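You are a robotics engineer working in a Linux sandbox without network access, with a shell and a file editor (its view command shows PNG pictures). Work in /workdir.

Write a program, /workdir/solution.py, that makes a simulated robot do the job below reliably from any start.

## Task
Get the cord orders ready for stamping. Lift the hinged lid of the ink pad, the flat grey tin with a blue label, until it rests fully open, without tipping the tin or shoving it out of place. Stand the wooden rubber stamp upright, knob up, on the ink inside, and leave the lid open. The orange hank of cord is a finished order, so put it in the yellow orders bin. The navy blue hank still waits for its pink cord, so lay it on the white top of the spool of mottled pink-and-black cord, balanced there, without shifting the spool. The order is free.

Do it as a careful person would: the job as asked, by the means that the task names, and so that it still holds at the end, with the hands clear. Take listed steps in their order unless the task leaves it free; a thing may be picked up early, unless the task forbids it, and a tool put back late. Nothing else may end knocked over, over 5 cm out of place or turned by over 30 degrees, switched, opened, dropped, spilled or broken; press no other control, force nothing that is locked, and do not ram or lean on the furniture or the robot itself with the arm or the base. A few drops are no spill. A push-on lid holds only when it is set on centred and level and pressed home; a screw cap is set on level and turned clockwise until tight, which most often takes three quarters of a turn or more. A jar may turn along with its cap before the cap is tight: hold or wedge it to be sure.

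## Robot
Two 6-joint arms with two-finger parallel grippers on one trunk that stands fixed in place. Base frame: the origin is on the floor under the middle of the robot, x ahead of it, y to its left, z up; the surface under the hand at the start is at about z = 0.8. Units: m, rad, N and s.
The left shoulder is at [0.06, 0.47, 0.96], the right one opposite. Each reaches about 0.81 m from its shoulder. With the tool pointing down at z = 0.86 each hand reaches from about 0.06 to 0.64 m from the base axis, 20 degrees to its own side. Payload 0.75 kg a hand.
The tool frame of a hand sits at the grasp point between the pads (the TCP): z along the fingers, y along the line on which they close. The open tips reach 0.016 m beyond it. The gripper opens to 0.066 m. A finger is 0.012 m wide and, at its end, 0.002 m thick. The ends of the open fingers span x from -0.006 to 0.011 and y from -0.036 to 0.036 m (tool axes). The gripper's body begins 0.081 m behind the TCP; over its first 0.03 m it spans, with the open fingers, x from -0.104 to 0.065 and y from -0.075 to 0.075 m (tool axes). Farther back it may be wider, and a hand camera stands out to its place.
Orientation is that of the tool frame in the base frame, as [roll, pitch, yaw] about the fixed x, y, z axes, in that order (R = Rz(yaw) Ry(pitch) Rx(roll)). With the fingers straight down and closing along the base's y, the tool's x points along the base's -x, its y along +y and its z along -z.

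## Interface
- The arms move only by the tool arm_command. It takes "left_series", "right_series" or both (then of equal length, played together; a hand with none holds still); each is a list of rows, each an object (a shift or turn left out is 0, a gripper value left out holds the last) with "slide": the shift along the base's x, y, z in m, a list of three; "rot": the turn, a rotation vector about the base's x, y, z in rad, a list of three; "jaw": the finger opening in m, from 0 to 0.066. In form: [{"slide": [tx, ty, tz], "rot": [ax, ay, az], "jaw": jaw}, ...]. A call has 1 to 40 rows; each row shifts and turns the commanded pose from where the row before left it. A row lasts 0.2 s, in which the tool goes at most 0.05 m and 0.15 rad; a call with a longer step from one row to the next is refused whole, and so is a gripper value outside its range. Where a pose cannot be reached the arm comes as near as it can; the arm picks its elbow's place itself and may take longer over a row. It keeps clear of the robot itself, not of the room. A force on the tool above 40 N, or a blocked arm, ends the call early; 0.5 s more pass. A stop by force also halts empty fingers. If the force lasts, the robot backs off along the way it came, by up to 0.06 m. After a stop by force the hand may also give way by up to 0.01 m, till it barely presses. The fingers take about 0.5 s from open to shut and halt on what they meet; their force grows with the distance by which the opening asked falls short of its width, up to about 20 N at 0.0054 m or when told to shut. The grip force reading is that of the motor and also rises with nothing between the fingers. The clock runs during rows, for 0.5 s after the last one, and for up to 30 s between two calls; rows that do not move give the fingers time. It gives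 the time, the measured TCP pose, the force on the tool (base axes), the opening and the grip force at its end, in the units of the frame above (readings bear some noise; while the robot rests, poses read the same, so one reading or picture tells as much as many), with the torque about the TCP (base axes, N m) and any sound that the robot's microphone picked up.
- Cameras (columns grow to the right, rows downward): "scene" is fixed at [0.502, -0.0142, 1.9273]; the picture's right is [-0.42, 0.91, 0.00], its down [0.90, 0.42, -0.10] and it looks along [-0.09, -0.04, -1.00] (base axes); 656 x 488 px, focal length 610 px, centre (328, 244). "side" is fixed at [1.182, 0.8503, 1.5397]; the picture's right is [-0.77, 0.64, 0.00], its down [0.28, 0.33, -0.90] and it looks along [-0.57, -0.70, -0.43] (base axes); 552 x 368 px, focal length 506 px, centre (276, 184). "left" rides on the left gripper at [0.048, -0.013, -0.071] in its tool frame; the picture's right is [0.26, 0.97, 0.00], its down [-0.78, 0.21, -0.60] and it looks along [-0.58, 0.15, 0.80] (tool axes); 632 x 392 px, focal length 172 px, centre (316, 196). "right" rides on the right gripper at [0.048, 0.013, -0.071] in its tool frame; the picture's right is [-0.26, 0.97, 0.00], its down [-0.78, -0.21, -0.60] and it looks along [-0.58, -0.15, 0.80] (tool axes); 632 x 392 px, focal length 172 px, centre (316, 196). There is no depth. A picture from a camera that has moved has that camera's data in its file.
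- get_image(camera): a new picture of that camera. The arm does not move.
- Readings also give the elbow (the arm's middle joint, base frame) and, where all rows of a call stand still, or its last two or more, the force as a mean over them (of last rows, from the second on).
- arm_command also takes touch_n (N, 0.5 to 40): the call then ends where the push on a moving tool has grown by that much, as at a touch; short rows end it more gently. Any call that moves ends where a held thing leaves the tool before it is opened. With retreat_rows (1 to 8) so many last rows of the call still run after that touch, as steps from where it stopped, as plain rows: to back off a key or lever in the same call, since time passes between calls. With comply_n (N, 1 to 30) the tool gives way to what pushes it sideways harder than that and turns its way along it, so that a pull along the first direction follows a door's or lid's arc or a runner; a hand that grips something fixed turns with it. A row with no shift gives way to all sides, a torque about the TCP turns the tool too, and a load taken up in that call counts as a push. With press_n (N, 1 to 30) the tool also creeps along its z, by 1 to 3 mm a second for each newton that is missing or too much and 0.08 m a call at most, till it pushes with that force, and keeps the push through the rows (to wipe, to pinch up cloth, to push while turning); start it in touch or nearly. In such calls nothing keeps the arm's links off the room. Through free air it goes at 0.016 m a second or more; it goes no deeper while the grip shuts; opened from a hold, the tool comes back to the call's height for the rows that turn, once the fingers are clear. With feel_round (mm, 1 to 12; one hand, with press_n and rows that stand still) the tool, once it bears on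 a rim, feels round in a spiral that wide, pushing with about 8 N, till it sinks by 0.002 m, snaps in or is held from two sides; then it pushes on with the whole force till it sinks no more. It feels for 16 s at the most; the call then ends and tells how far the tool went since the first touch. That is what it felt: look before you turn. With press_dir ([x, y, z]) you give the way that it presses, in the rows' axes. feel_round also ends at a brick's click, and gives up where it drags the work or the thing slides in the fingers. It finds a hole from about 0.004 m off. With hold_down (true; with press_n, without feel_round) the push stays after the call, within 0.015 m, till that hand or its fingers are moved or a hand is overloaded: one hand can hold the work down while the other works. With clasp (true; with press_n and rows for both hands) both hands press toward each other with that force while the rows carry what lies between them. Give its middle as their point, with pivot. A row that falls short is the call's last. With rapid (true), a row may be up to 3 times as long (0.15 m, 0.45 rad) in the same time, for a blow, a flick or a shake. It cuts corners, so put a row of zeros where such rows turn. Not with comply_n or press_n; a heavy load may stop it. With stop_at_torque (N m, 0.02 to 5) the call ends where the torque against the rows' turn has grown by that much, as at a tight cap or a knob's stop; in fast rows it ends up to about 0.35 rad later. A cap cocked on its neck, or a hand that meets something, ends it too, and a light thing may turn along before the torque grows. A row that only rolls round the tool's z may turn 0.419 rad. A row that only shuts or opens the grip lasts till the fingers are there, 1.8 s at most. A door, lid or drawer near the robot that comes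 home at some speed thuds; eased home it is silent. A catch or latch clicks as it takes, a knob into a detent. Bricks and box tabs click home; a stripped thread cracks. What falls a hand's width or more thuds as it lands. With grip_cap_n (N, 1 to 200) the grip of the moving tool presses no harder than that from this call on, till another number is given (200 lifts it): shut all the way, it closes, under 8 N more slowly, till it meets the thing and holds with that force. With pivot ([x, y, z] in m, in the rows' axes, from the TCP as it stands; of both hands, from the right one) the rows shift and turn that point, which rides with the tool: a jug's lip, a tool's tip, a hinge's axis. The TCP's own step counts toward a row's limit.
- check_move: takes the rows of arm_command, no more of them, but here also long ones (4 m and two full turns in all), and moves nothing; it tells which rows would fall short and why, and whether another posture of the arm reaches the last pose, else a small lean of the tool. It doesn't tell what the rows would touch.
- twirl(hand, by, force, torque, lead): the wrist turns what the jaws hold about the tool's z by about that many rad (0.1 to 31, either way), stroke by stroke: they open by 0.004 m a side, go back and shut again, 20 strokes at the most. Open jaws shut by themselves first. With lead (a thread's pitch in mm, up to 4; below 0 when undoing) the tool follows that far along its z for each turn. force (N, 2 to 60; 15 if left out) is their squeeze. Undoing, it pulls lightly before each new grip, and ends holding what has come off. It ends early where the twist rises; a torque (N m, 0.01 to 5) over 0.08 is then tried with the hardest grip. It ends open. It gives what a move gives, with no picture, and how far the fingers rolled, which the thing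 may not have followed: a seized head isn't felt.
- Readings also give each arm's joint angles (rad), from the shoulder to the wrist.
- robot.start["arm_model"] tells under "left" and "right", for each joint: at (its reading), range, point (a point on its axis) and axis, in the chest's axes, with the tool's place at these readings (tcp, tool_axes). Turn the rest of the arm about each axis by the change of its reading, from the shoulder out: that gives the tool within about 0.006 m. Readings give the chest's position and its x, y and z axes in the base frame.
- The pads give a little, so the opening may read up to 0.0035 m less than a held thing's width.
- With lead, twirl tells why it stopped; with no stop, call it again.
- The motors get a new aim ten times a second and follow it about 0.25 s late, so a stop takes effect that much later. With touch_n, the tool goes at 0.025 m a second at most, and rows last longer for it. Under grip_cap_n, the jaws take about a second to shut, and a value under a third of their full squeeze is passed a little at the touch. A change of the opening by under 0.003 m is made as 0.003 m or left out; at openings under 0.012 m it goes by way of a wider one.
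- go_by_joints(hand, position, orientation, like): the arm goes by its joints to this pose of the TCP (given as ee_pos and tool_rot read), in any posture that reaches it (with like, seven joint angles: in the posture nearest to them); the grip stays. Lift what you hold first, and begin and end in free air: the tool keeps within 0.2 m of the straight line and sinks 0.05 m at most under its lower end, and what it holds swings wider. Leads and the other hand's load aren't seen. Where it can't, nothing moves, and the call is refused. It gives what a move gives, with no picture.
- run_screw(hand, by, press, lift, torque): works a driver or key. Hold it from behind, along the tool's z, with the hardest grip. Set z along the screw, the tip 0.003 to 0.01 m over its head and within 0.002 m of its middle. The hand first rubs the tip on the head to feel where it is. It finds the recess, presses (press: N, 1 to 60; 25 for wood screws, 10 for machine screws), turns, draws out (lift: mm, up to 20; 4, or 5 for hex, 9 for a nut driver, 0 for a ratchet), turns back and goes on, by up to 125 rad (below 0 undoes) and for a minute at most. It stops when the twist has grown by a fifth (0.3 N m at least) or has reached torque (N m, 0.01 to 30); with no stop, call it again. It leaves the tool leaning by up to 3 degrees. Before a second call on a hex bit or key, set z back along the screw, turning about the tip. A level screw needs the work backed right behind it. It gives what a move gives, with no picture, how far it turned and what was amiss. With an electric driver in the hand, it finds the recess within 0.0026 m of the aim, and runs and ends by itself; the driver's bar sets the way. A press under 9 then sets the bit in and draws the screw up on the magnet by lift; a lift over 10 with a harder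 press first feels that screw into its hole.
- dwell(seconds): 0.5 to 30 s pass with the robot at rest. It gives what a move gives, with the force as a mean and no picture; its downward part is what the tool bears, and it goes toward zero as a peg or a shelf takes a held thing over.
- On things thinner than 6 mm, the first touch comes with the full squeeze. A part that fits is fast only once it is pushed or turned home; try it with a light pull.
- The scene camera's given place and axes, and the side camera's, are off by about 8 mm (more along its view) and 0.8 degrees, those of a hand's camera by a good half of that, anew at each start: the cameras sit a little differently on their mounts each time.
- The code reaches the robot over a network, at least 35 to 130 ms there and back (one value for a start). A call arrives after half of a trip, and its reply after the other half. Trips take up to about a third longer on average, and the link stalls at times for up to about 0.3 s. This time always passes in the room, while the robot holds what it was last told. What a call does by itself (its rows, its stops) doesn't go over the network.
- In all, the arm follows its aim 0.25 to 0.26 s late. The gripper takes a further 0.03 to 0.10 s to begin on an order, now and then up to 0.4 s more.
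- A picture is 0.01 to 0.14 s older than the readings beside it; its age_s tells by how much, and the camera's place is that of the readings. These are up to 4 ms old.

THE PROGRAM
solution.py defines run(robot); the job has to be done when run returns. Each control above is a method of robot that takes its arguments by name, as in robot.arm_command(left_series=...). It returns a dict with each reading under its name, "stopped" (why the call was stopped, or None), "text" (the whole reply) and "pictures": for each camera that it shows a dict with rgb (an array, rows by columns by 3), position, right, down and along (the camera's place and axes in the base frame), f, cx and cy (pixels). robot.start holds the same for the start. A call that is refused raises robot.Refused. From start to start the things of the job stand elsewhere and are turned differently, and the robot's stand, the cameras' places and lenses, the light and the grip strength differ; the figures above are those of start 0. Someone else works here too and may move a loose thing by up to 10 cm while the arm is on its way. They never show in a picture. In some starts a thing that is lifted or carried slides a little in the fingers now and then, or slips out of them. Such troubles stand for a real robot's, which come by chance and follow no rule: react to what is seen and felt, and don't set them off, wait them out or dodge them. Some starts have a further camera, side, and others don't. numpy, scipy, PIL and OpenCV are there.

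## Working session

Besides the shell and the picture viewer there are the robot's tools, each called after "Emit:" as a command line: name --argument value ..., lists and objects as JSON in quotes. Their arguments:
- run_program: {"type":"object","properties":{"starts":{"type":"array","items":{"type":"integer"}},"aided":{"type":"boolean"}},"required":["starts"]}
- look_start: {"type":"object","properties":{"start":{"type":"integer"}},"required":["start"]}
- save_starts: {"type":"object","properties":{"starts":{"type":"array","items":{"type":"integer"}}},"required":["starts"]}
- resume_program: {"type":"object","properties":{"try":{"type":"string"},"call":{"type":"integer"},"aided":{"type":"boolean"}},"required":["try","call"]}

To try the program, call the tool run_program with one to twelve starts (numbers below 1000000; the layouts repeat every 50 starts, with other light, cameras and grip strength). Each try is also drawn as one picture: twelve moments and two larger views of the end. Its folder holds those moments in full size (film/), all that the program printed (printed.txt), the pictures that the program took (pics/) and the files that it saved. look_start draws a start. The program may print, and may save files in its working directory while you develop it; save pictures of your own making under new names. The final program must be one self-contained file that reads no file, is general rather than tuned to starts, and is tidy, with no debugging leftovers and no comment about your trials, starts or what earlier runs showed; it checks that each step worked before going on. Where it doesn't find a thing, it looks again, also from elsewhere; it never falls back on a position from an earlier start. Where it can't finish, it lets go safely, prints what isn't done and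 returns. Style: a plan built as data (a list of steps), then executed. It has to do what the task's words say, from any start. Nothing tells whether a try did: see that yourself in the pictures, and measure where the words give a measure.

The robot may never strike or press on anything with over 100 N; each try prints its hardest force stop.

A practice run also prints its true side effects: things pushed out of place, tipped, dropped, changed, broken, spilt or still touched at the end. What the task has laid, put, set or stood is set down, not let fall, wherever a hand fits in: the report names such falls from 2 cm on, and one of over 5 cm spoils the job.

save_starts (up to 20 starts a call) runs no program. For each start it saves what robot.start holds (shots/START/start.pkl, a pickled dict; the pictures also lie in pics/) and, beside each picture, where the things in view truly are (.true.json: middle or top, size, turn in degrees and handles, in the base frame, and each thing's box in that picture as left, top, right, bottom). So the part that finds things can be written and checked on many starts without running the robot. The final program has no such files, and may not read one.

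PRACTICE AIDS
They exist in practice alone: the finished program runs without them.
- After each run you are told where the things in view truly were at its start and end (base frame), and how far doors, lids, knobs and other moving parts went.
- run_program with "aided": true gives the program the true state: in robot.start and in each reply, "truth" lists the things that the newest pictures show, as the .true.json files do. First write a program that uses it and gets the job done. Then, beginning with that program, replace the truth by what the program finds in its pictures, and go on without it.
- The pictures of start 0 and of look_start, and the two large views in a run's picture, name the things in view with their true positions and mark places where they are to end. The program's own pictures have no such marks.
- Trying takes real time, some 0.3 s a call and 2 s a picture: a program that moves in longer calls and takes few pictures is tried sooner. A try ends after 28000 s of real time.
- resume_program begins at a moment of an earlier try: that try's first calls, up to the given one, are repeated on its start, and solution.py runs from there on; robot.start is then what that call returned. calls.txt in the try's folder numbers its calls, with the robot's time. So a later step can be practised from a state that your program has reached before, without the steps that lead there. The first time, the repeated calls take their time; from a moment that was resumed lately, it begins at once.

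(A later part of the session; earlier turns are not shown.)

```bash
cd /workdir; cat src/e_carryplan.py src/f_vision.py
```

```text
# ---------------------------------------------------------------- planning: taking and putting

PICK_HOVER, PICK_JAW, TIP_GAP = 0.075, 0.052, 0.003
GRIP_POINT = np.array([0.002, 0.0, -0.004])


@dataclass
class Poses:
    """Candidate poses, each with a cost of its own."""
    pos: np.ndarray
    rot: np.ndarray
    cost: np.ndarray

    def __getitem__(self, index):
        return Poses(self.pos[index], self.rot[index], self.cost[index])


def hank_grasps():
    """Tool poses in a hank's frame: astride its middle, leaning along it, the tips just off the table."""
    spin, tilt, side, shift = grid([0, np.pi], np.arange(-50, 51, 10) * DEG, np.arange(-20, 21, 10) * DEG, [0, -0.016, 0.016])
    rot = leaning(side, tilt, spin)
    tips = rectangle(-0.0016, 0.0078, -PICK_JAW / 2, PICK_JAW / 2, 0.016) @ np.swapaxes(rot, 1, 2)
    height = TIP_GAP - tips[..., 2].min(1)
    middle = apply(rot, [0.002, 0, 0]) + height[:, None] * UP
    touch = middle + rot[..., 2] * ((HANK_RADIUS - middle[:, 2]) / rot[:, 2, 2])[:, None]
    pos = np.stack([shift - touch[:, 0], -touch[:, 1], height], 1)
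    return Poses(pos, rot, 1.2 * tilt ** 2 + (side / (10 * DEG)) ** 2 + 35 * np.abs(shift))


def stamp_grasps():
    """Tool poses in the stamp's frame: round the thickest part of its knob."""
    spin, tilt = grid(np.arange(0, 360, 15) * DEG, np.arange(-50, 31, 10) * DEG)
    rot = about(2, spin) @ about(1, tilt) @ DOWN
    return Poses(KNOB_HEIGHT * UP - apply(rot, GRIP_POINT), rot, 2 * tilt ** 2)


def shape_points(kind):
    if kind == 'stamp':
        x, y, z = STAMP_BLOCK
        return np.vstack([polyline(rectangle(-x, x, -y, y, h), 0.012) for h in (0, z)])
    x, angle = grid(np.linspace(-HANK_HALF, HANK_HALF, 9), np.arange(0, 360, 60) * DEG)
    return np.stack([x, HANK_RADIUS * np.sin(angle), HANK_RADIUS * (1 - np.cos(angle))], 1)


def places_in_bin(bin_, grasp):
    """Poses for a hank along the bin, as low as the hand, which is wider than the bin, can bring it."""
    yaw, x, y, roll, pitch = grid(np.add.outer([0, 180], [0, -15, 15]).ravel() * DEG, [0, -0.028, 0.028], [0, -0.01, 0.01, -0.02, 0.02],
                                  np.array([0, -7, 7]) * DEG, np.arange(-24, 25, 6) * DEG)
    rot = about(2, yaw) @ about(1, pitch) @ about(0, roll)
    dip = 0.055 * np.abs(pitch)
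    pos = np.stack([x, y, BIN_FLOOR + HANK_RADIUS + dip], 1) - HANK_RADIUS * rot[..., 2]
    hand = hand_points(IN_BIN.jaw)
    hand = pos[:, None] + (grasp.pos + hand[(hand[:, 2] < -0.03) & (hand[:, 2] > -0.1)] @ grasp.rot.T) @ np.swapaxes(rot, 1, 2)
    over_wall = np.abs((np.abs(hand[..., :2]) - BIN_HALF).max(-1)) < 0.0105
    gap = np.maximum(np.where(over_wall, BIN_RIM + 0.0045 - hand[..., 2], 0).max(1), 0)
    cost = np.where(gap + dip < 0.046, 2.5 * ((gap + dip) / 0.02) ** 2 + 60 * gap + 10 * np.abs(x) + np.abs(roll), np.inf)
    return Poses(bin_.place(pos + gap[:, None] * UP), bin_.rot @ rot, cost)


def places_on_spool(spool, grasp):
    yaw = np.arange(0, 360, 10) * DEG
    return Poses(np.tile(spool.place(SPOOL_TOP * UP), (len(yaw), 1)), about(2, yaw), np.zeros(len(yaw)))


def places_on_ink(tin, grasp):
    yaw = np.add.outer([0, 180], [0, -10, 10]).ravel() * DEG
    return Poses(np.tile(tin.place(PAD_MIDDLE), (len(yaw), 1)), tin.rot @ about(2, yaw), 4 * np.abs(wrap(yaw, np.pi)))


def over(pos, rot, height):
    """The place from which the tool comes down on a pose: above it, and drawn back if it leans."""
    return pos + height * UP - 0.03 * (rot[..., 2] * [1, 1, 0])


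@dataclass
class Carry:
    """One arm's grasp of a thing (tool in the thing's frame) and the tool's pose for putting it down."""
    cost: float = np.inf
    arm: Linkage = None
    grasp: Poses = None
    put: Poses = None
    load: np.ndarray = None
    goal: 'Goal' = None


def unlike(rot, like):
    return 0 if like is None else np.minimum(6 * np.linalg.norm(rot - like, axis=(1, 2)), 1.5)


def held_points(kind, grasp):
    return (shape_points(kind) - grasp.pos) @ grasp.rot


def plan_put(arm, things, name, grasp, goal, like=None):
    """The best of the goal's places for a thing held by this grasp, if possible with the tool's axes `like`."""
    places = goal.places(things.get(goal.target), grasp)
    pos, rot = places.pos + apply(places.rot, grasp.pos), places.rot @ grasp.rot
    load = held_points(things[name].kind, grasp)
    beside, everything = solids_of(things, name, goal.support), solids_of(things, name)
    under = things[goal.support].solids() if goal.support else ()
    cost = places.cost + unlike(rot, like)
    for weight, spot, solids in ((0.6, pos, beside), (0.3, pos + 0.5 * goal.hover * UP, beside),
                                 (0.3, over(pos, rot, goal.hover), everything)):
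        live = np.isfinite(cost)
        axes = rot[live] if spot is pos else arm.within_reach(spot[live], rot[live])
        cost[live] += weight * arm.cost(spot[live], axes, solids, goal.jaw, load, under)
    best = cost.argmin()
    return Poses(pos[best], rot[best], cost[best]), load


def plan_carry(arm, things, name, goal, like=None):
    """The best pair of grasp and place for this arm, if possible with the tool's axes `like` at the grasp."""
    thing = things[name]
    grasps = stamp_grasps() if thing.kind == 'stamp' else hank_grasps()
    pos, rot = thing.place(grasps.pos), thing.rot @ grasps.rot
    grasps.cost += unlike(rot, like)
    for weight, spot in ((0.6, pos), (0.3, pos + 0.03 * UP), (0.2, over(pos, rot, PICK_HOVER))):
        grasps.cost += weight * arm.cost(spot, rot, solids_of(things, name), PICK_JAW, handled=thing.solids())
    eye = over(pos, rot, PICK_HOVER) + apply(rot, [0.048, 0, -0.071])
    sight = eye[:, None] + np.linspace(0.1, 0.9, 9)[:, None] * (thing.pos + 0.015 * UP - eye)[:, None]
    grasps.cost += 3 * ramp(clearance(sight, solids_of(things, name)), 0.02, 0)
    best = Carry()
    for tried, index in enumerate(np.argsort(grasps.cost)):
        if grasps.cost[index] >= best.cost or (tried >= goal.patience and best.arm):
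            break
        put, load = plan_put(arm, things, name, grasps[index], goal)
        swing = np.abs(arm.joints(put.pos, put.rot) - arm.joints(pos[index], rot[index]))[3:].sum()
        cost = grasps.cost[index] + put.cost + 0.1 * swing
        if cost < best.cost:
            best = Carry(cost, arm, grasps[index], put, load, goal)
    return best


def best_carry(arms, things, name, goal):
    return min((plan_carry(arm, things, name, goal) for arm in arms), key=lambda carry: carry.cost)


@dataclass
class Goal:
    """Where a thing is to go: its candidate poses, what it comes to rest on, and how the hand gets there."""
    target: str
    places: callable
    support: str = None
    hover: float = 0.045
    jaw: float = 0.056
    press: float = 0.012
    patience: int = 250
    aside: float = 0.0
    doubt: float = 0.025


IN_BIN = Goal('bin', places_in_bin, hover=0.125, jaw=0.03, press=0, patience=60, doubt=0.015)
ON_SPOOL = Goal('pink', places_on_spool, 'pink', hover=0.055, aside=0.03)
ON_INK = Goal('tin', places_on_ink, 'tin', jaw=0.05)


def plan_relay(arms, things, name, goal, later):
    """A carry to a free spot of the table from which an arm can take the thing on to its goal, as things stand `later`."""
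    x, y = grid(np.arange(0.33, 0.46, 0.03), np.arange(-0.24, 0.33, 0.04))
    spots = np.stack([x, y, np.full(len(x), TABLE)], 1)
    free = np.min([solid.distance(spots + height * UP) for solid in solids_of(later, name) for height in (0, 0.08)], 0)
    stops = [(abs(np.linalg.norm(spot - taker.shoulder) - 0.5) / 3 - min(room, 0.13) + np.linalg.norm(spot - things[name].pos) / 8,
              taker, spot) for taker in arms if np.linalg.norm(later[goal.target].pos - taker.shoulder) < 0.76
             for spot, room in zip(spots, free) if room > 0.075]
    carries = [Carry()]
    for _, taker, spot in sorted(stops, key=lambda stop: stop[0])[:12]:
        for yaw in np.arctan2(*(spot - taker.shoulder)[1::-1]) + np.array([0, -0.7, 0.7]):
            places = Poses(np.tile(spot, (2, 1)), about(2, [yaw, yaw + np.pi]), np.zeros(2))
            carry = best_carry(arms, things, name, Goal(None, lambda *_, places=places: places, patience=60))
            if carry.arm:
                onward = plan_carry(taker, {**later, name: Thing(things[name].kind, spot, yaw)}, name, goal)
                carries += [replace(carry, cost=carry.cost + onward.cost)] * bool(onward.arm)
        if len(carries) > 4:
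            break
    return min(carries, key=lambda carry: carry.cost)


# ---------------------------------------------------------------- pictures, and fitting outlines to them

def sample(image, uv):
    return ndi.map_coordinates(image, [uv[..., 1], uv[..., 0]], order=1, mode='nearest')


def orthonormal(rot):
    u, _, v = np.linalg.svd(rot)
    return u @ v


class View:
    """A picture with its camera. `free` marks the pixels that the robot's own fingers and load leave in sight."""

    def __init__(self, picture):
        self.rgb = picture['rgb'].astype(np.float32)
        self.pos = np.array(picture['position'], float)
        self.rot = orthonormal(np.array([picture['right'], picture['down'], picture['along']], float).T)
        self.focal, self.centre = picture['f'], np.array([picture['cx'], picture['cy']]) - 0.5
        self.free = np.pad(np.ones(np.array(self.rgb.shape[:2]) - 6, np.float32), 3)
        self.tones = {}

    def pixels(self, local):
        return self.centre + self.focal * local[..., :2] / np.maximum(local[..., 2:], 0.004)

    def project(self, points):
        return self.pixels((points - self.pos) @ self.rot)

    def hit(self, uv, height):
        """Where the rays through these pixels meet a level plane."""
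        ray = np.concatenate([(uv - self.centre) / self.focal, np.ones(np.shape(uv)[:-1] + (1,))], -1) @ self.rot.T
        return self.pos + ray * (height - self.pos[2]) / ray[..., 2:]

    def tone(self, name):
        """A grey picture in which things of the named colour are darker than their surroundings."""
        if not self.tones:
            red, green, blue = np.moveaxis(ndi.gaussian_filter(self.rgb, (0.7, 0.7, 0)), 2, 0)
            scale = 255 / (red + green + blue + 60)
            self.tones = dict(dark=green, black=np.maximum.reduce([red, green, blue]), white=-blue,
                              blue=(red - blue) * scale, wood=(blue - red) * scale * 2,
                              orange=(green - red) * scale, yellow=(blue - green) * scale)
        return self.tones[name]


@dataclass
class Outline:
    """Convex parts whose joint silhouette shows in a tone, and parts that may hide some of it."""
    tone: str
    parts: list
    hidden_by: list = field(default_factory=list)
    shown: bool = True


def trace(outline, project, spacing):
    """Samples along the silhouette, as mixes of the parts' corners, and their outward normals in the picture."""
    hulls = []
    for part in outline.parts + outline.hidden_by:
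        uv = project(part)
        order = cv2.convexHull(uv.astype(np.float32), returnPoints=False).ravel()
        side = np.roll(uv[order], -1, 0) - uv[order]
        length = np.linalg.norm(side, axis=1) + 1e-9
        hulls.append((order, uv[order], side, length, side[:, ::-1] * [1, -1] / length[:, None]))
    first = np.cumsum([0] + [len(part) for part in outline.parts])
    mixes, normals = [], []
    for k, (order, corners, side, length, normal) in enumerate(hulls[:len(outline.parts)]):
        ends = np.cumsum(length)
        along = np.arange(spacing / 2, ends[-1], max(spacing, ends[-1] / 300))
        i = np.searchsorted(ends, along)
        share = 1 - (ends[i] - along) / length[i]
        uv = corners[i] + share[:, None] * side[i]
        seen = np.ones(len(uv), bool)
        for _, others, _, _, facing in hulls[:k] + hulls[k + 1:]:
            seen &= (uv @ facing.T - (others * facing).sum(1)).max(1) > 0.3
        mix = np.zeros((len(uv), first[-1]))
        mix[np.arange(len(uv)), first[k] + order[i]] = 1 - share
        mix[np.arange(len(uv)), first[k] + np.roll(order, -1)[i]] += share
        mixes.append(mix[seen])
        normals.append(normal[i][seen])
    return np.vstack(mixes), np.vstack(normals)


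def find_edges(image, uv, normals, reach):
    """How far along each normal the picture brightens most, and by how much."""
    steps = np.arange(-reach - 1, reach + 1.01, 0.5)
    profile = sample(image, uv[:, None] + steps[:, None] * normals[:, None])
    rise = profile[:, 2:] - profile[:, :-2]
    k, rows = np.clip(rise.argmax(1), 1, len(steps) - 4), np.arange(len(uv))
    before, peak, after = rise[rows, k - 1], rise[rows, k], rise[rows, k + 1]
    return steps[k + 1] + np.clip(0.25 * (before - after) / np.minimum(before - 2 * peak + after, -1e-6), -0.5, 0.5), peak


class Fit:
    """Fits outlines to a view. The state is the camera's shift and turn about a pivot, and a lid's angle.

    `model(angle, eye)` gives the outlines in the frame of `thing`, as seen from `eye`.
    """

    def __init__(self, view, model, thing, pivot, spacing=4):
        self.view, self.model, self.thing, self.pivot, self.spacing = view, model, thing, pivot, spacing

    def camera(self, state):
        swing = turn(state[3:6])
        pos = self.pivot + state[:3] + swing @ (self.view.pos - self.pivot)
        return self.thing.local(pos), self.thing.rot.T @ swing @ self.view.rot

    def samples(self, state):
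        """For each outline: its tone, its samples as a function of the state, and their normals."""
        eye, axes = self.camera(state)
        found = []
        for outline, opened in zip(self.model(state[6], eye), self.model(state[6] + 0.001, eye)):
            if outline.shown:
                mix, normals = trace(outline, lambda points: self.view.pixels((points - eye) @ axes), self.spacing)
                points = mix @ np.vstack(outline.parts)
                found.append((self.view.tone(outline.tone), points, (mix @ np.vstack(opened.parts) - points) / 0.001, normals))
        return found

    def search(self, state, radius, step, width, plenty=30):
        """The level shift within `radius` that gives the outlines the most contrast: (contrast, state)."""
        eye, axes = self.camera(state)
        x, y = grid(*[np.arange(-radius, radius + step / 2, step)] * 2)
        shifts = np.stack([x, y, 0 * x], 1)
        total = seen = 0
        for image, points, _, normals in self.samples(state):
            uv = self.view.pixels((points - eye - (shifts @ self.thing.rot)[:, None]) @ axes)
            outer, inner = uv + width * normals, uv - width * normals
            free = sample(self.view.free, outer) * sample(self.view.free, inner)
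            total = total + (np.tanh((sample(image, outer) - sample(image, inner)) / plenty) * free).sum(1)
            seen = seen + (free + 0.06).sum(1)
        score = total / seen - 0.08 * (x ** 2 + y ** 2) / (radius + step) ** 2
        return score.max(), state + np.r_[shifts[score.argmax()], np.zeros(4)]

    def refine(self, state, mean, spread, reaches):
        """Robust fit to the nearest edges: the state, the share of the outline that matches, and its length in sight."""
        for reach in reaches:
            images, points, rates, normals = zip(*self.samples(state))
            eye, axes = self.camera(state)
            uv = [self.view.pixels((p - eye) @ axes) for p in points]
            offset, strength = np.hstack([find_edges(*args, reach) for args in zip(images, uv, normals)])
            points, rates, normals, uv = map(np.vstack, (points, rates, normals, uv))
            seen = np.minimum(*(sample(self.view.free, uv + s * reach * normals) for s in (-0.7, 0.7))) > 0.99
            trust, angle = np.clip(strength / 6 - 0.25, 0, 1) * seen, state[6]

            def miss(trial):
                eye, axes = self.camera(trial)
                return ((self.view.pixels((points + (trial[6] - angle) * rates - eye) @ axes) - uv) * normals).sum(1) - offset

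            for _ in range(3):
                error = miss(state)
                slope = np.stack([(miss(state + d * 1e-3) - error) * 1e3 for d in np.diag(spread)], 1)
                weight = 2 * trust / (1 + (3 * error / reach) ** 2) / max(reach / 2, 1) ** 2
                hessian = slope.T @ (slope * weight[:, None]) + np.eye(7)
                state = state - spread * np.linalg.solve(hessian, slope.T @ (weight * error) + (state - mean) / spread)
        matched = (np.abs(miss(state)) < reach / 2) & (trust > 0.3)
        return state, matched.sum() / max(seen.sum(), 1), seen.sum() * self.spacing


def box(x0, x1, y0, y1, z0, z1):
    return np.vstack([rectangle(x0, x1, y0, y1, z)[:4] for z in (z0, z1)])


def rings(profile, count=24):
    """Points of a turned shape about the z axis, from (height, radius) pairs."""
    angle = np.arange(count) * 2 * np.pi / count
    return np.vstack([np.stack([r * np.cos(angle), r * np.sin(angle), np.full(count, z)], 1) for z, r in profile])


def tin_model(angle, eye):
    base = box(-0.0545, 0.0545, -0.036, 0.0345, 0, 0.0125)
    barrel = box(-0.039, 0.039, 0.034, 0.038, 0.015, 0.019)
    lid, tab, label = (on_lid(part, angle) for part in (
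        box(-0.0545, 0.0545, -0.037, 0.0348, 0.0143, 0.0208), box(-0.015, 0.015, -0.0474, -0.037, 0.0185, 0.0203),
        rectangle(-0.0358, 0.0358, -0.0169, 0.0143, 0.0212)[:4]))
    ink = rectangle(-0.0501, 0.0501, -0.0319, 0.0306, 0.0131)[:4]
    facing = unit(on_lid(eye, -angle) - LID_TOP * UP)[2]
    return [Outline('dark', [base, barrel, lid, tab]), Outline('blue', [label], shown=facing > 0.15),
            Outline('blue', [ink], [lid], shown=angle > 0.3)]


def hank_model(tone):
    end = np.array([(0.0195, 0.0088), (0.046, 0.0138), (0.06, 0.0124), (HANK_HALF, 0.007)])
    parts = [rings(profile, 12)[:, [2, 0, 1]] + HANK_RADIUS * UP
             for profile in ([(-0.0195, 0.0125), (0.0195, 0.0125)], end, end * [-1, 1])]
    return lambda angle, eye: [Outline(tone, parts)]


def stamp_model(angle, eye):
    knob = rings([(0.048, 0.009), (0.056, 0.0154), (0.064, 0.0157), (0.072, 0.013), (0.0775, 0.004)], 16)
    return [Outline('wood', [box(-0.0313, 0.0313, -0.0152, 0.0152, 0, 0.015), rings([(0.015, 0.0088), (0.048, 0.0088)], 12), knob])]


def bin_model(angle, eye):
    """Two high sides, and between them a tub whose front (+x) is low."""
    side = np.vstack([rectangle(-x, x, y - 0.006, y, z)[:4] for x, y, z in ((0.1163, 0.0742, BIN_RIM), (0.11, 0.0711, 0))])
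    tub = np.array([[-0.1163, 0.072, BIN_RIM], [-0.11, 0.069, 0], [0.11, 0.069, 0], [0.1186, 0.072, 0.0605]])
    return [Outline('yellow', [side, side * [1, -1, 1], np.vstack([tub, tub * [1, -1, 1]])])]


def spool_model(angle, eye):
    return [Outline('white', [rings([(SPOOL_TOP, 0.0455)], 32)]), Outline('dark', [rings([(SPOOL_TOP, 0.0173)], 16)])]


MODELS = dict(tin=tin_model, stamp=stamp_model, orange=hank_model('orange'), navy=hank_model('blue'), bin=bin_model,
              pink=spool_model)


def finger_model(angle, eye):
    """The ends of the open fingers in the tool's frame; the rest of them only hides."""
    ends = [np.array([[0.0078, 0, 0.016], [-0.0016, 0, 0.016], [0.0078, 0.0026, 0.016], [-0.0141, 0.0033, -0.02],
                      [0.0134, 0.013, -0.01]]) + [0, JAW / 2, 0]]
    return [Outline('black', ends + [ends[0] * [1, -1, 1]], finger_bodies(JAW, root=True))]


def finger_bodies(jaw, root=False):
    end = [[0.0134, 0.013, -0.009], [-0.0141, 0.0033, -0.019]] if root else [[0.009, 0, 0.017], [-0.003, 0, 0.017], [0.009, 0.004, 0.017]]
    body = np.array(end + [[-0.024, 0.005, -0.045], [0.02, 0.005, -0.045], [0.019, 0.036, -0.038], [0.02, 0.044, -0.05],
                           [0.02, 0.044, -0.062], [-0.024, 0.044, -0.062], [-0.026, 0.003, -0.09], [0.018, 0.003, -0.07]])
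    body += [0, jaw / 2, 0]
    return [body, body * [1, -1, 1]]


def hand_camera_mount(picture, hand):
    """How well the open fingertips are matched, and from that where the hand's camera really sits in the tool's frame."""
    side = 1 if hand == 'left' else -1
    view = View(picture)
    view.pos = np.array([0.048, -0.013 * side, -0.071])
    view.rot = orthonormal(np.array([[0.256 * side, 0.9667, 0], [-0.7757, 0.2055 * side, -0.5968],
                                     [-0.5769, 0.1527 * side, 0.8024]]).T)
    fit = Fit(view, finger_model, Thing('hand', np.zeros(3)), view.pos, spacing=2.5)
    _, state = max((fit.search(np.r_[0, 0, z, 0, 0, 0, 0], 0.0105, 0.0015, 2.5, 120) for z in np.arange(-0.012, 0.0121, 0.002)),
                   key=lambda found: found[0])
    state, match, _ = fit.refine(state, 0, np.array([0.004] * 3 + [0.003] * 3 + [1]), (4, 3, 2, 1.5))
    return match + fit.search(state, 0, 1, 1.5, 120)[0], fit.camera(state)
```

```bash
cd /workdir; cat src/g_survey.py src/h_arm.py
```

```text
# ---------------------------------------------------------------- finding the things

AREA = np.array([[0.2, -0.46], [0.71, 0.54]])
LEAST_MATCH = dict(tin=0.55, bin=0.4, stamp=0.5, orange=0.35, navy=0.35)


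def colours(view):
    """Log ratios of red to green and of green to blue, and the log brightness, all against the table's own."""
    x, y = grid(np.arange(0.3, 0.62, 0.01), np.arange(-0.3, 0.4, 0.01))
    uv = view.project(np.stack([x, y, np.full(len(x), TABLE)], 1))
    table = np.stack([sample(view.rgb[..., c], uv) for c in range(3)], 1)[sample(view.free, uv) > 0.99]
    pale = table[table.min(1) > 0.6 * table.max(1)]
    white = np.median(pale, 0) if len(pale) else np.full(3, 160)
    logs = np.log(ndi.gaussian_filter(view.rgb, (0.7, 0.7, 0)) / white + 0.05)
    return logs[..., 0] - logs[..., 1], logs[..., 1] - logs[..., 2], logs.max(2)


def likenesses(view):
    """For each colour of the job, how like it each pixel is, from 0 to 1."""
    red, yellow, bright = colours(view)
    pale = ndi.binary_opening((np.abs(red) < 0.15) & (np.abs(yellow) < 0.3) & (bright > -0.45), iterations=4)
    table = np.zeros(pale.shape, np.uint8)
    if pale.any():
        cv2.fillConvexPoly(table, cv2.convexHull(cv2.findNonZero(pale.astype(np.uint8))), 1)
    vivid = ndi.maximum_filter(ramp(yellow, 0.65, 0.95), 7)
    return dict(table=table, orange=ramp(yellow, 0.6, 1.0) * ramp(red, 0.1, 0.55),
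                navy=ramp(yellow, -0.2, -0.45) * ramp(red, -0.33, -0.2),
                ink=ramp(yellow, -0.3, -0.6) * ramp(red, 0.0, -0.25),
                bin=ramp(yellow, 0.45, 0.85),
                wood=ramp(red + yellow, 0.05, 0.3) * ramp(bright, -1.0, -0.3) * (1 - vivid) * table,
                black=ramp(bright, -0.3, -1.2))


def candidates(view, likeness, half, height, count, gap=2):
    """The level poses (score, place, yaw) at which a box of this size stands out most from all its sides."""
    cell, size = 0.0025, 460
    inner, strip = 2 * np.round(np.divide(half, cell)).astype(int) + 1, 5
    found = []
    for yaw in np.arange(0, 180, 7.5 if half[0] > half[1] else 180) * DEG:
        axes = about(2, yaw)[:, :2] * cell
        corner = np.r_[AREA.mean(0), height] - axes @ [size / 2, size / 2]
        to_camera = view.rot.T @ np.column_stack([axes, corner - view.pos])
        to_pixels = np.vstack([view.focal * to_camera[:2] + np.outer(view.centre, to_camera[2]), to_camera[2]])
        plan, free = (cv2.warpPerspective(image.astype(np.float32), to_pixels, (size, size), flags=cv2.WARP_INVERSE_MAP + 1)
                      for image in (likeness * view.free, view.free))
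        sides = [np.roll(cv2.blur(plan, shape), sign * ((inner[axis] + strip) // 2 + gap), 1 - axis)
                 for axis, shape in enumerate([(strip, int(inner[1])), (int(inner[0]), strip)]) for sign in (-1, 1)]
        score = cv2.blur(plan, tuple(inner.tolist())) - 0.5 * (np.mean(sides, 0) + np.max(sides, 0))
        rows, columns = np.nonzero((score > 0.1) & (score == cv2.dilate(score, np.ones((15, 15)))))
        for value, place in zip(score[rows, columns], corner + np.column_stack([columns, rows]) @ axes.T):
            if (AREA[0] < place[:2]).all() and (place[:2] < AREA[1]).all():
                found.append((value, place, yaw))
    best = []
    for entry in sorted(found, key=lambda entry: -entry[0]):
        if all(np.linalg.norm(entry[1] - other[1]) > 0.04 for other in best):
            best.append(entry)
    return best[:count]


def best_fit(view, model, guesses, radius, keep=3):
    """Of guessed poses, the one whose outline matches the picture best once fitted, and that match."""
    tried = []
    for thing in guesses:
        fit = Fit(view, model, thing, thing.pos, spacing=2.5)
        tried.append((*fit.search(np.r_[np.zeros(6), thing.lid], radius, 0.002, 1.8), fit))
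    fitted = [(0, None)]
    for _, state, fit in sorted(tried, key=lambda found: -found[0])[:keep]:
        spread = np.array([0.01, 0.01, 0.001, 0.001, 0.001, 0.15, 0.2 if state[6] else 0.0001])
        state, _, _ = fit.refine(state, state, spread, (4, 3, 2, 2))
        pos = fit.pivot - turn(-state[3:6]) @ state[:3] * [1, 1, 0]
        fitted.append((fit.search(state, 0, 1, 1.3)[0],
                       replace(fit.thing, pos=pos, yaw=fit.thing.yaw - state[5], lid=state[6] if state[6] > 12 * DEG else 0.0)))
    return max(fitted, key=lambda found: found[0])


def on_table(place):
    return np.r_[place[:2], TABLE]


def find_tin(view, like):
    spots = [spot for colour, half, count in (('ink', (0.035, 0.014), 2), ('ink', (0.05, 0.03), 1), ('black', (0.053, 0.035), 1))
             for spot in candidates(view, like[colour], half, TABLE + 0.02, count)]
    guesses = [Thing('tin', on_table(place), yaw + flip, lid * DEG) for _, place, yaw in spots for flip in (0, np.pi)
               for lid in (128, 112, 95, 80, 65, 50, 35, 20, 0)]
    over_table = copy.copy(view)
    over_table.free = view.free * like['table']
    return best_fit(over_table, tin_model, guesses, 0.034, 5)


def find_bin(view, like):
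    guesses = [Thing('bin', on_table(place), yaw + off * DEG) for _, place, yaw in
               candidates(view, like['bin'], BIN_HALF, TABLE + BIN_RIM, 1) for off in (-6, 0, 6, 174, 180, 186)]
    return best_fit(view, bin_model, guesses, 0.026)


def find_hank(view, like, name, foot=TABLE):
    guesses = [Thing('hank', np.r_[place[:2], foot], yaw) for _, place, yaw in
               candidates(view, like[name], (0.062, 0.01), foot + HANK_RADIUS, 3)]
    return best_fit(view, MODELS[name], guesses, 0.008)


def find_stamp(view, like, foot=TABLE):
    guesses = [Thing('stamp', np.r_[place[:2], foot], yaw * DEG) for _, place, _ in
               candidates(view, like['wood'], (0.027, 0.014), foot + 0.03, 5) for yaw in range(0, 180, 15)]
    return best_fit(view, stamp_model, guesses, 0.016, 6)


def find_spools(view, like):
    """Spools are told by the round black hole in their white top."""
    holes = candidates(view, like['black'], (0.01, 0.01), TABLE + SPOOL_TOP, 8, gap=4)
    fits = [best_fit(view, lambda *at: spool_model(*at)[1:], [Thing('spool', on_table(place))], 0.006) for _, place, _ in holes]
    return [spool for match, spool in fits if match > 0.8]


def seen_on(view, thing, support, height, half):
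    """Whether the camera sees the thing's middle in front of this much of the support's top."""
    middle = view.project(thing.pos + 0.015 * UP)
    return (np.abs(support.local(view.hit(middle, TABLE + height + 0.015))[:2]) < half).all()


def find_things(view, like, spools):
    """The things of the job that the view shows, by name. A hank may lie on a spool, the stamp may stand on the tin."""
    found = dict(tin=find_tin(view, like), bin=find_bin(view, like), stamp=find_stamp(view, like))
    tin, stamp = found['tin'][1], found['stamp'][1]
    if tin and stamp and seen_on(view, stamp, tin, INK_TOP, (0.055, 0.038)):
        found['stamp'] = find_stamp(view, like, TABLE + INK_TOP)
    if tin:
        ink = cv2.convexHull(view.project(tin.place(box(-0.05, 0.05, -0.032, 0.032, 0.013, 0.02))).round().astype(np.int32))
        like = {**like, 'navy': cv2.fillConvexPoly(like['navy'].copy(), ink, 0)}
    for name in ('orange', 'navy'):
        found[name] = _, hank = find_hank(view, like, name)
        if hank and any(seen_on(view, hank, spool, SPOOL_TOP, SPOOL_RADIUS) for spool in spools):
            found[name] = find_hank(view, like, name, TABLE + SPOOL_TOP)
    return {name: thing for name, (match, thing) in found.items() if match > LEAST_MATCH[name]}


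def pinkness(view, spool):
    """How much the side of the spool that faces the camera looks like mottled pink-and-black cord, from 0 to 1."""
    toward = view.pos - spool.pos
    angle, height = grid(np.arctan2(toward[1], toward[0]) + np.linspace(-0.7, 0.7, 25), np.linspace(0.02, 0.07, 25))
    uv = view.project(spool.place(np.stack([0.037 * np.cos(angle), 0.037 * np.sin(angle), height], 1)))
    red, yellow, bright = (sample(channel, uv[sample(view.free, uv) > 0.99]) for channel in colours(view))
    pink, black = (red > 0.15) & (red < 0.9) & (np.abs(yellow) < 0.6 * red), (bright < -1.0) & (red < 0.3)
    return 4 * pink.sum() * black.sum() / len(uv) ** 2
# ---------------------------------------------------------------- moving an arm

class Link:
    """The robot's interface, and its latest readings."""

    def __init__(self, robot):
        self.robot, self.reading = robot, robot.start

    def command(self, hand, rows, **options):
        try:
            self.reading = self.robot.arm_command(**{hand + '_series': rows}, **options)
        except self.robot.Refused as refusal:
            raise Setback(f'a move was refused: {refusal}') from refusal
        return self.reading['stopped']

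    def picture(self, camera):
        return self.robot.get_image(camera=camera)['pictures'][camera]


class Arm(Linkage):
    """One arm. Its joints stick, so each is commanded ahead of its aim by its friction (`lead`)."""

    def __init__(self, link, hand):
        super().__init__(link.reading, hand)
        self.link, self.lead = link, np.zeros(6)
        self.mounts = [hand_camera_mount(link.reading['pictures'][hand], hand)]

    @property
    def mount(self):
        return max(self.mounts, key=lambda mount: mount[0])[1]

    @property
    def width(self):
        return self.link.reading[self.hand + '_grip_width']

    @property
    def q(self):
        reading = self.link.reading
        rot = Rotation.from_euler('xyz', reading[self.hand + '_tool_rot']).as_matrix()
        return self.inverse(np.array(reading[self.hand + '_ee_pos']), rot)

    @property
    def pose(self):
        return self.tool(self.q)

    def view(self, load=None):
        """A picture by the hand's camera, placed by the readings alone, with the fingers and the load masked."""
        view = View(self.link.picture(self.hand))
        view.pos, view.rot = self.mount
        for body in finger_bodies(self.width) + ([] if load is None else [load]):
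            corners = np.clip(view.project(body), -3000, 3000).round().astype(np.int32)
            cv2.fillConvexPoly(view.free, cv2.convexHull(corners), 0)
        view.free = cv2.erode(view.free, np.ones((5, 5)))
        pos, rot = self.forward(self.q)
        view.pos, view.rot = pos + rot @ view.pos, rot @ view.rot
        return view

    def camera(self):
        pos, rot = self.pose
        return pos + rot @ self.mount[0], rot @ self.mount[1]

    def friction(self, q):
        out = np.linalg.norm((self.links(q)[1] - self.shoulder)[:2])
        return np.array([0.003, 0.010 + 0.026 * out, 0.010, 0.0035, 0.0055, 0.003])

    def play(self, path, **options):
        """Goes through the postures. Says whether an asked-for touch ended the move; any other stop is a setback."""
        start = mark = self.q
        lead, poses = self.lead, [self.forward(start + self.lead)]
        for q in path:
            moving = np.abs(q - mark) > 0.0015
            lead, mark = np.where(moving, np.sign(q - mark) * self.friction(q), lead), np.where(moving, q, mark)
            poses.append(self.forward(q + lead))
        rows = []
        for (pos0, rot0), (pos1, rot1) in zip(poses, poses[1:]):
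            slide, swing = pos1 - pos0, rotvec(rot1 @ rot0.T)
            count = int(max(np.linalg.norm(slide) / 0.049, np.linalg.norm(swing) / 0.148)) + 1
            rows += [dict(slide=(slide / count).tolist(), rot=(swing / count).tolist())] * count
        for first in range(0, len(rows), 40):
            stopped = self.link.command(self.hand, rows[first:first + 40], **options)
            if stopped:
                self.lead = np.zeros(6)
                if 'touch_n' in options and 'as was asked' in stopped:
                    return True
                raise Setback(f'the {self.hand} arm stopped: {stopped}')
        now, limit = self.q, self.friction(self.q)
        self.lead = np.where((now - start) * np.sign(lead) > 0.004, lead, np.clip(lead + path[-1] - now, -limit, limit))
        return False

    def aim(self, pos, rot):
        q = self.joints(pos, self.within_reach(pos, rot, 0.592))
        return np.clip(q, self.limits[:, 0] + 0.03, self.limits[:, 1] - 0.03)

    def line(self, pos, rot, step=0.015, **options):
        pos0, rot0 = self.pose
        swing = rotvec(rot @ rot0.T)
        count = int(max(np.linalg.norm(pos - pos0) / step, np.linalg.norm(swing) / 0.08)) + 1
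        share = np.arange(1, count + 1)[:, None] / count
        return self.play(self.aim(pos0 + share * (pos - pos0), turn(share * swing) @ rot0), **options)

    def reach(self, pos, rot, step=0.015, tolerance=0.002):
        """Goes straight to a pose and makes up what the joints fall short by."""
        for _ in range(4):
            self.line(pos, rot, step)
            step = min(step, 0.006)
            if np.linalg.norm(self.pose[0] - pos) < tolerance:
                return
        if np.linalg.norm(self.pose[0] - pos) > 0.008:
            raise Setback(f'the {self.hand} arm does not get to its aim')

    def travel(self, pos, rot, solids, load=None):
        """Goes to a pose by the joints, over the lowest of a few ways that keeps clear of the solids."""
        ends = [self.pose, (pos, self.within_reach(pos, rot))]
        solids = solids + [Solid(np.array([0.5, 0, TABLE]), np.eye(3), (2, 2, 0))]
        options = []
        for level in (0, 0.9, 0.94, 0.98, 1.02, 1.06, 1.12):
            lifted = [(np.r_[p[:2], max(p[2], level)], r) for p, r in ends]
            stops = [self.q] + [self.aim(p, self.within_reach(p, r)) for p, r in lifted] + [self.aim(*ends[1])]
            pace = np.array([0.06, 0.06, 0.08, 0.1, 0.1, 0.13])
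            path = polyline(np.array(stops) / pace, 1.0) * pace
            room = self.room(path, solids, self.width, load)
            options.append((min(room.min() - min(room[0], room[-1], 0.022), -0.002), -level, path))
        self.play(max(options, key=lambda option: option[:2])[2][1:])

    def touch_down(self, pos, rot, beyond, early=0.02):
        """Goes down to a pose, or by `beyond` farther, and says whether it met something that bears the hand.

        The joints' friction can feel like a touch, so one that comes too soon is tried with a plain short step.
        """
        for _ in range(8):
            if not self.line(pos - beyond * UP, rot, 0.004, touch_n=3.5):
                return False
            here = self.pose[0]
            if here[2] - pos[2] < 0.004:
                return True
            self.line(here + 0.004 * unit(pos - here), rot, 0.004)
            if here[2] - self.pose[0][2] < 0.0015:
                break
        if self.pose[0][2] - pos[2] > early:
            raise Setback(f'the {self.hand} hand met something on its way down')
        return True

    def back_off(self):
        pos, rot = self.pose
        if pos[2] < 0.98:
            self.line(pos + 0.045 * unit(UP - rot[:, 2]), rot, 0.008)

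    def grip(self, jaw, **options):
        self.link.command(self.hand, [dict(jaw=jaw)], **options)
```

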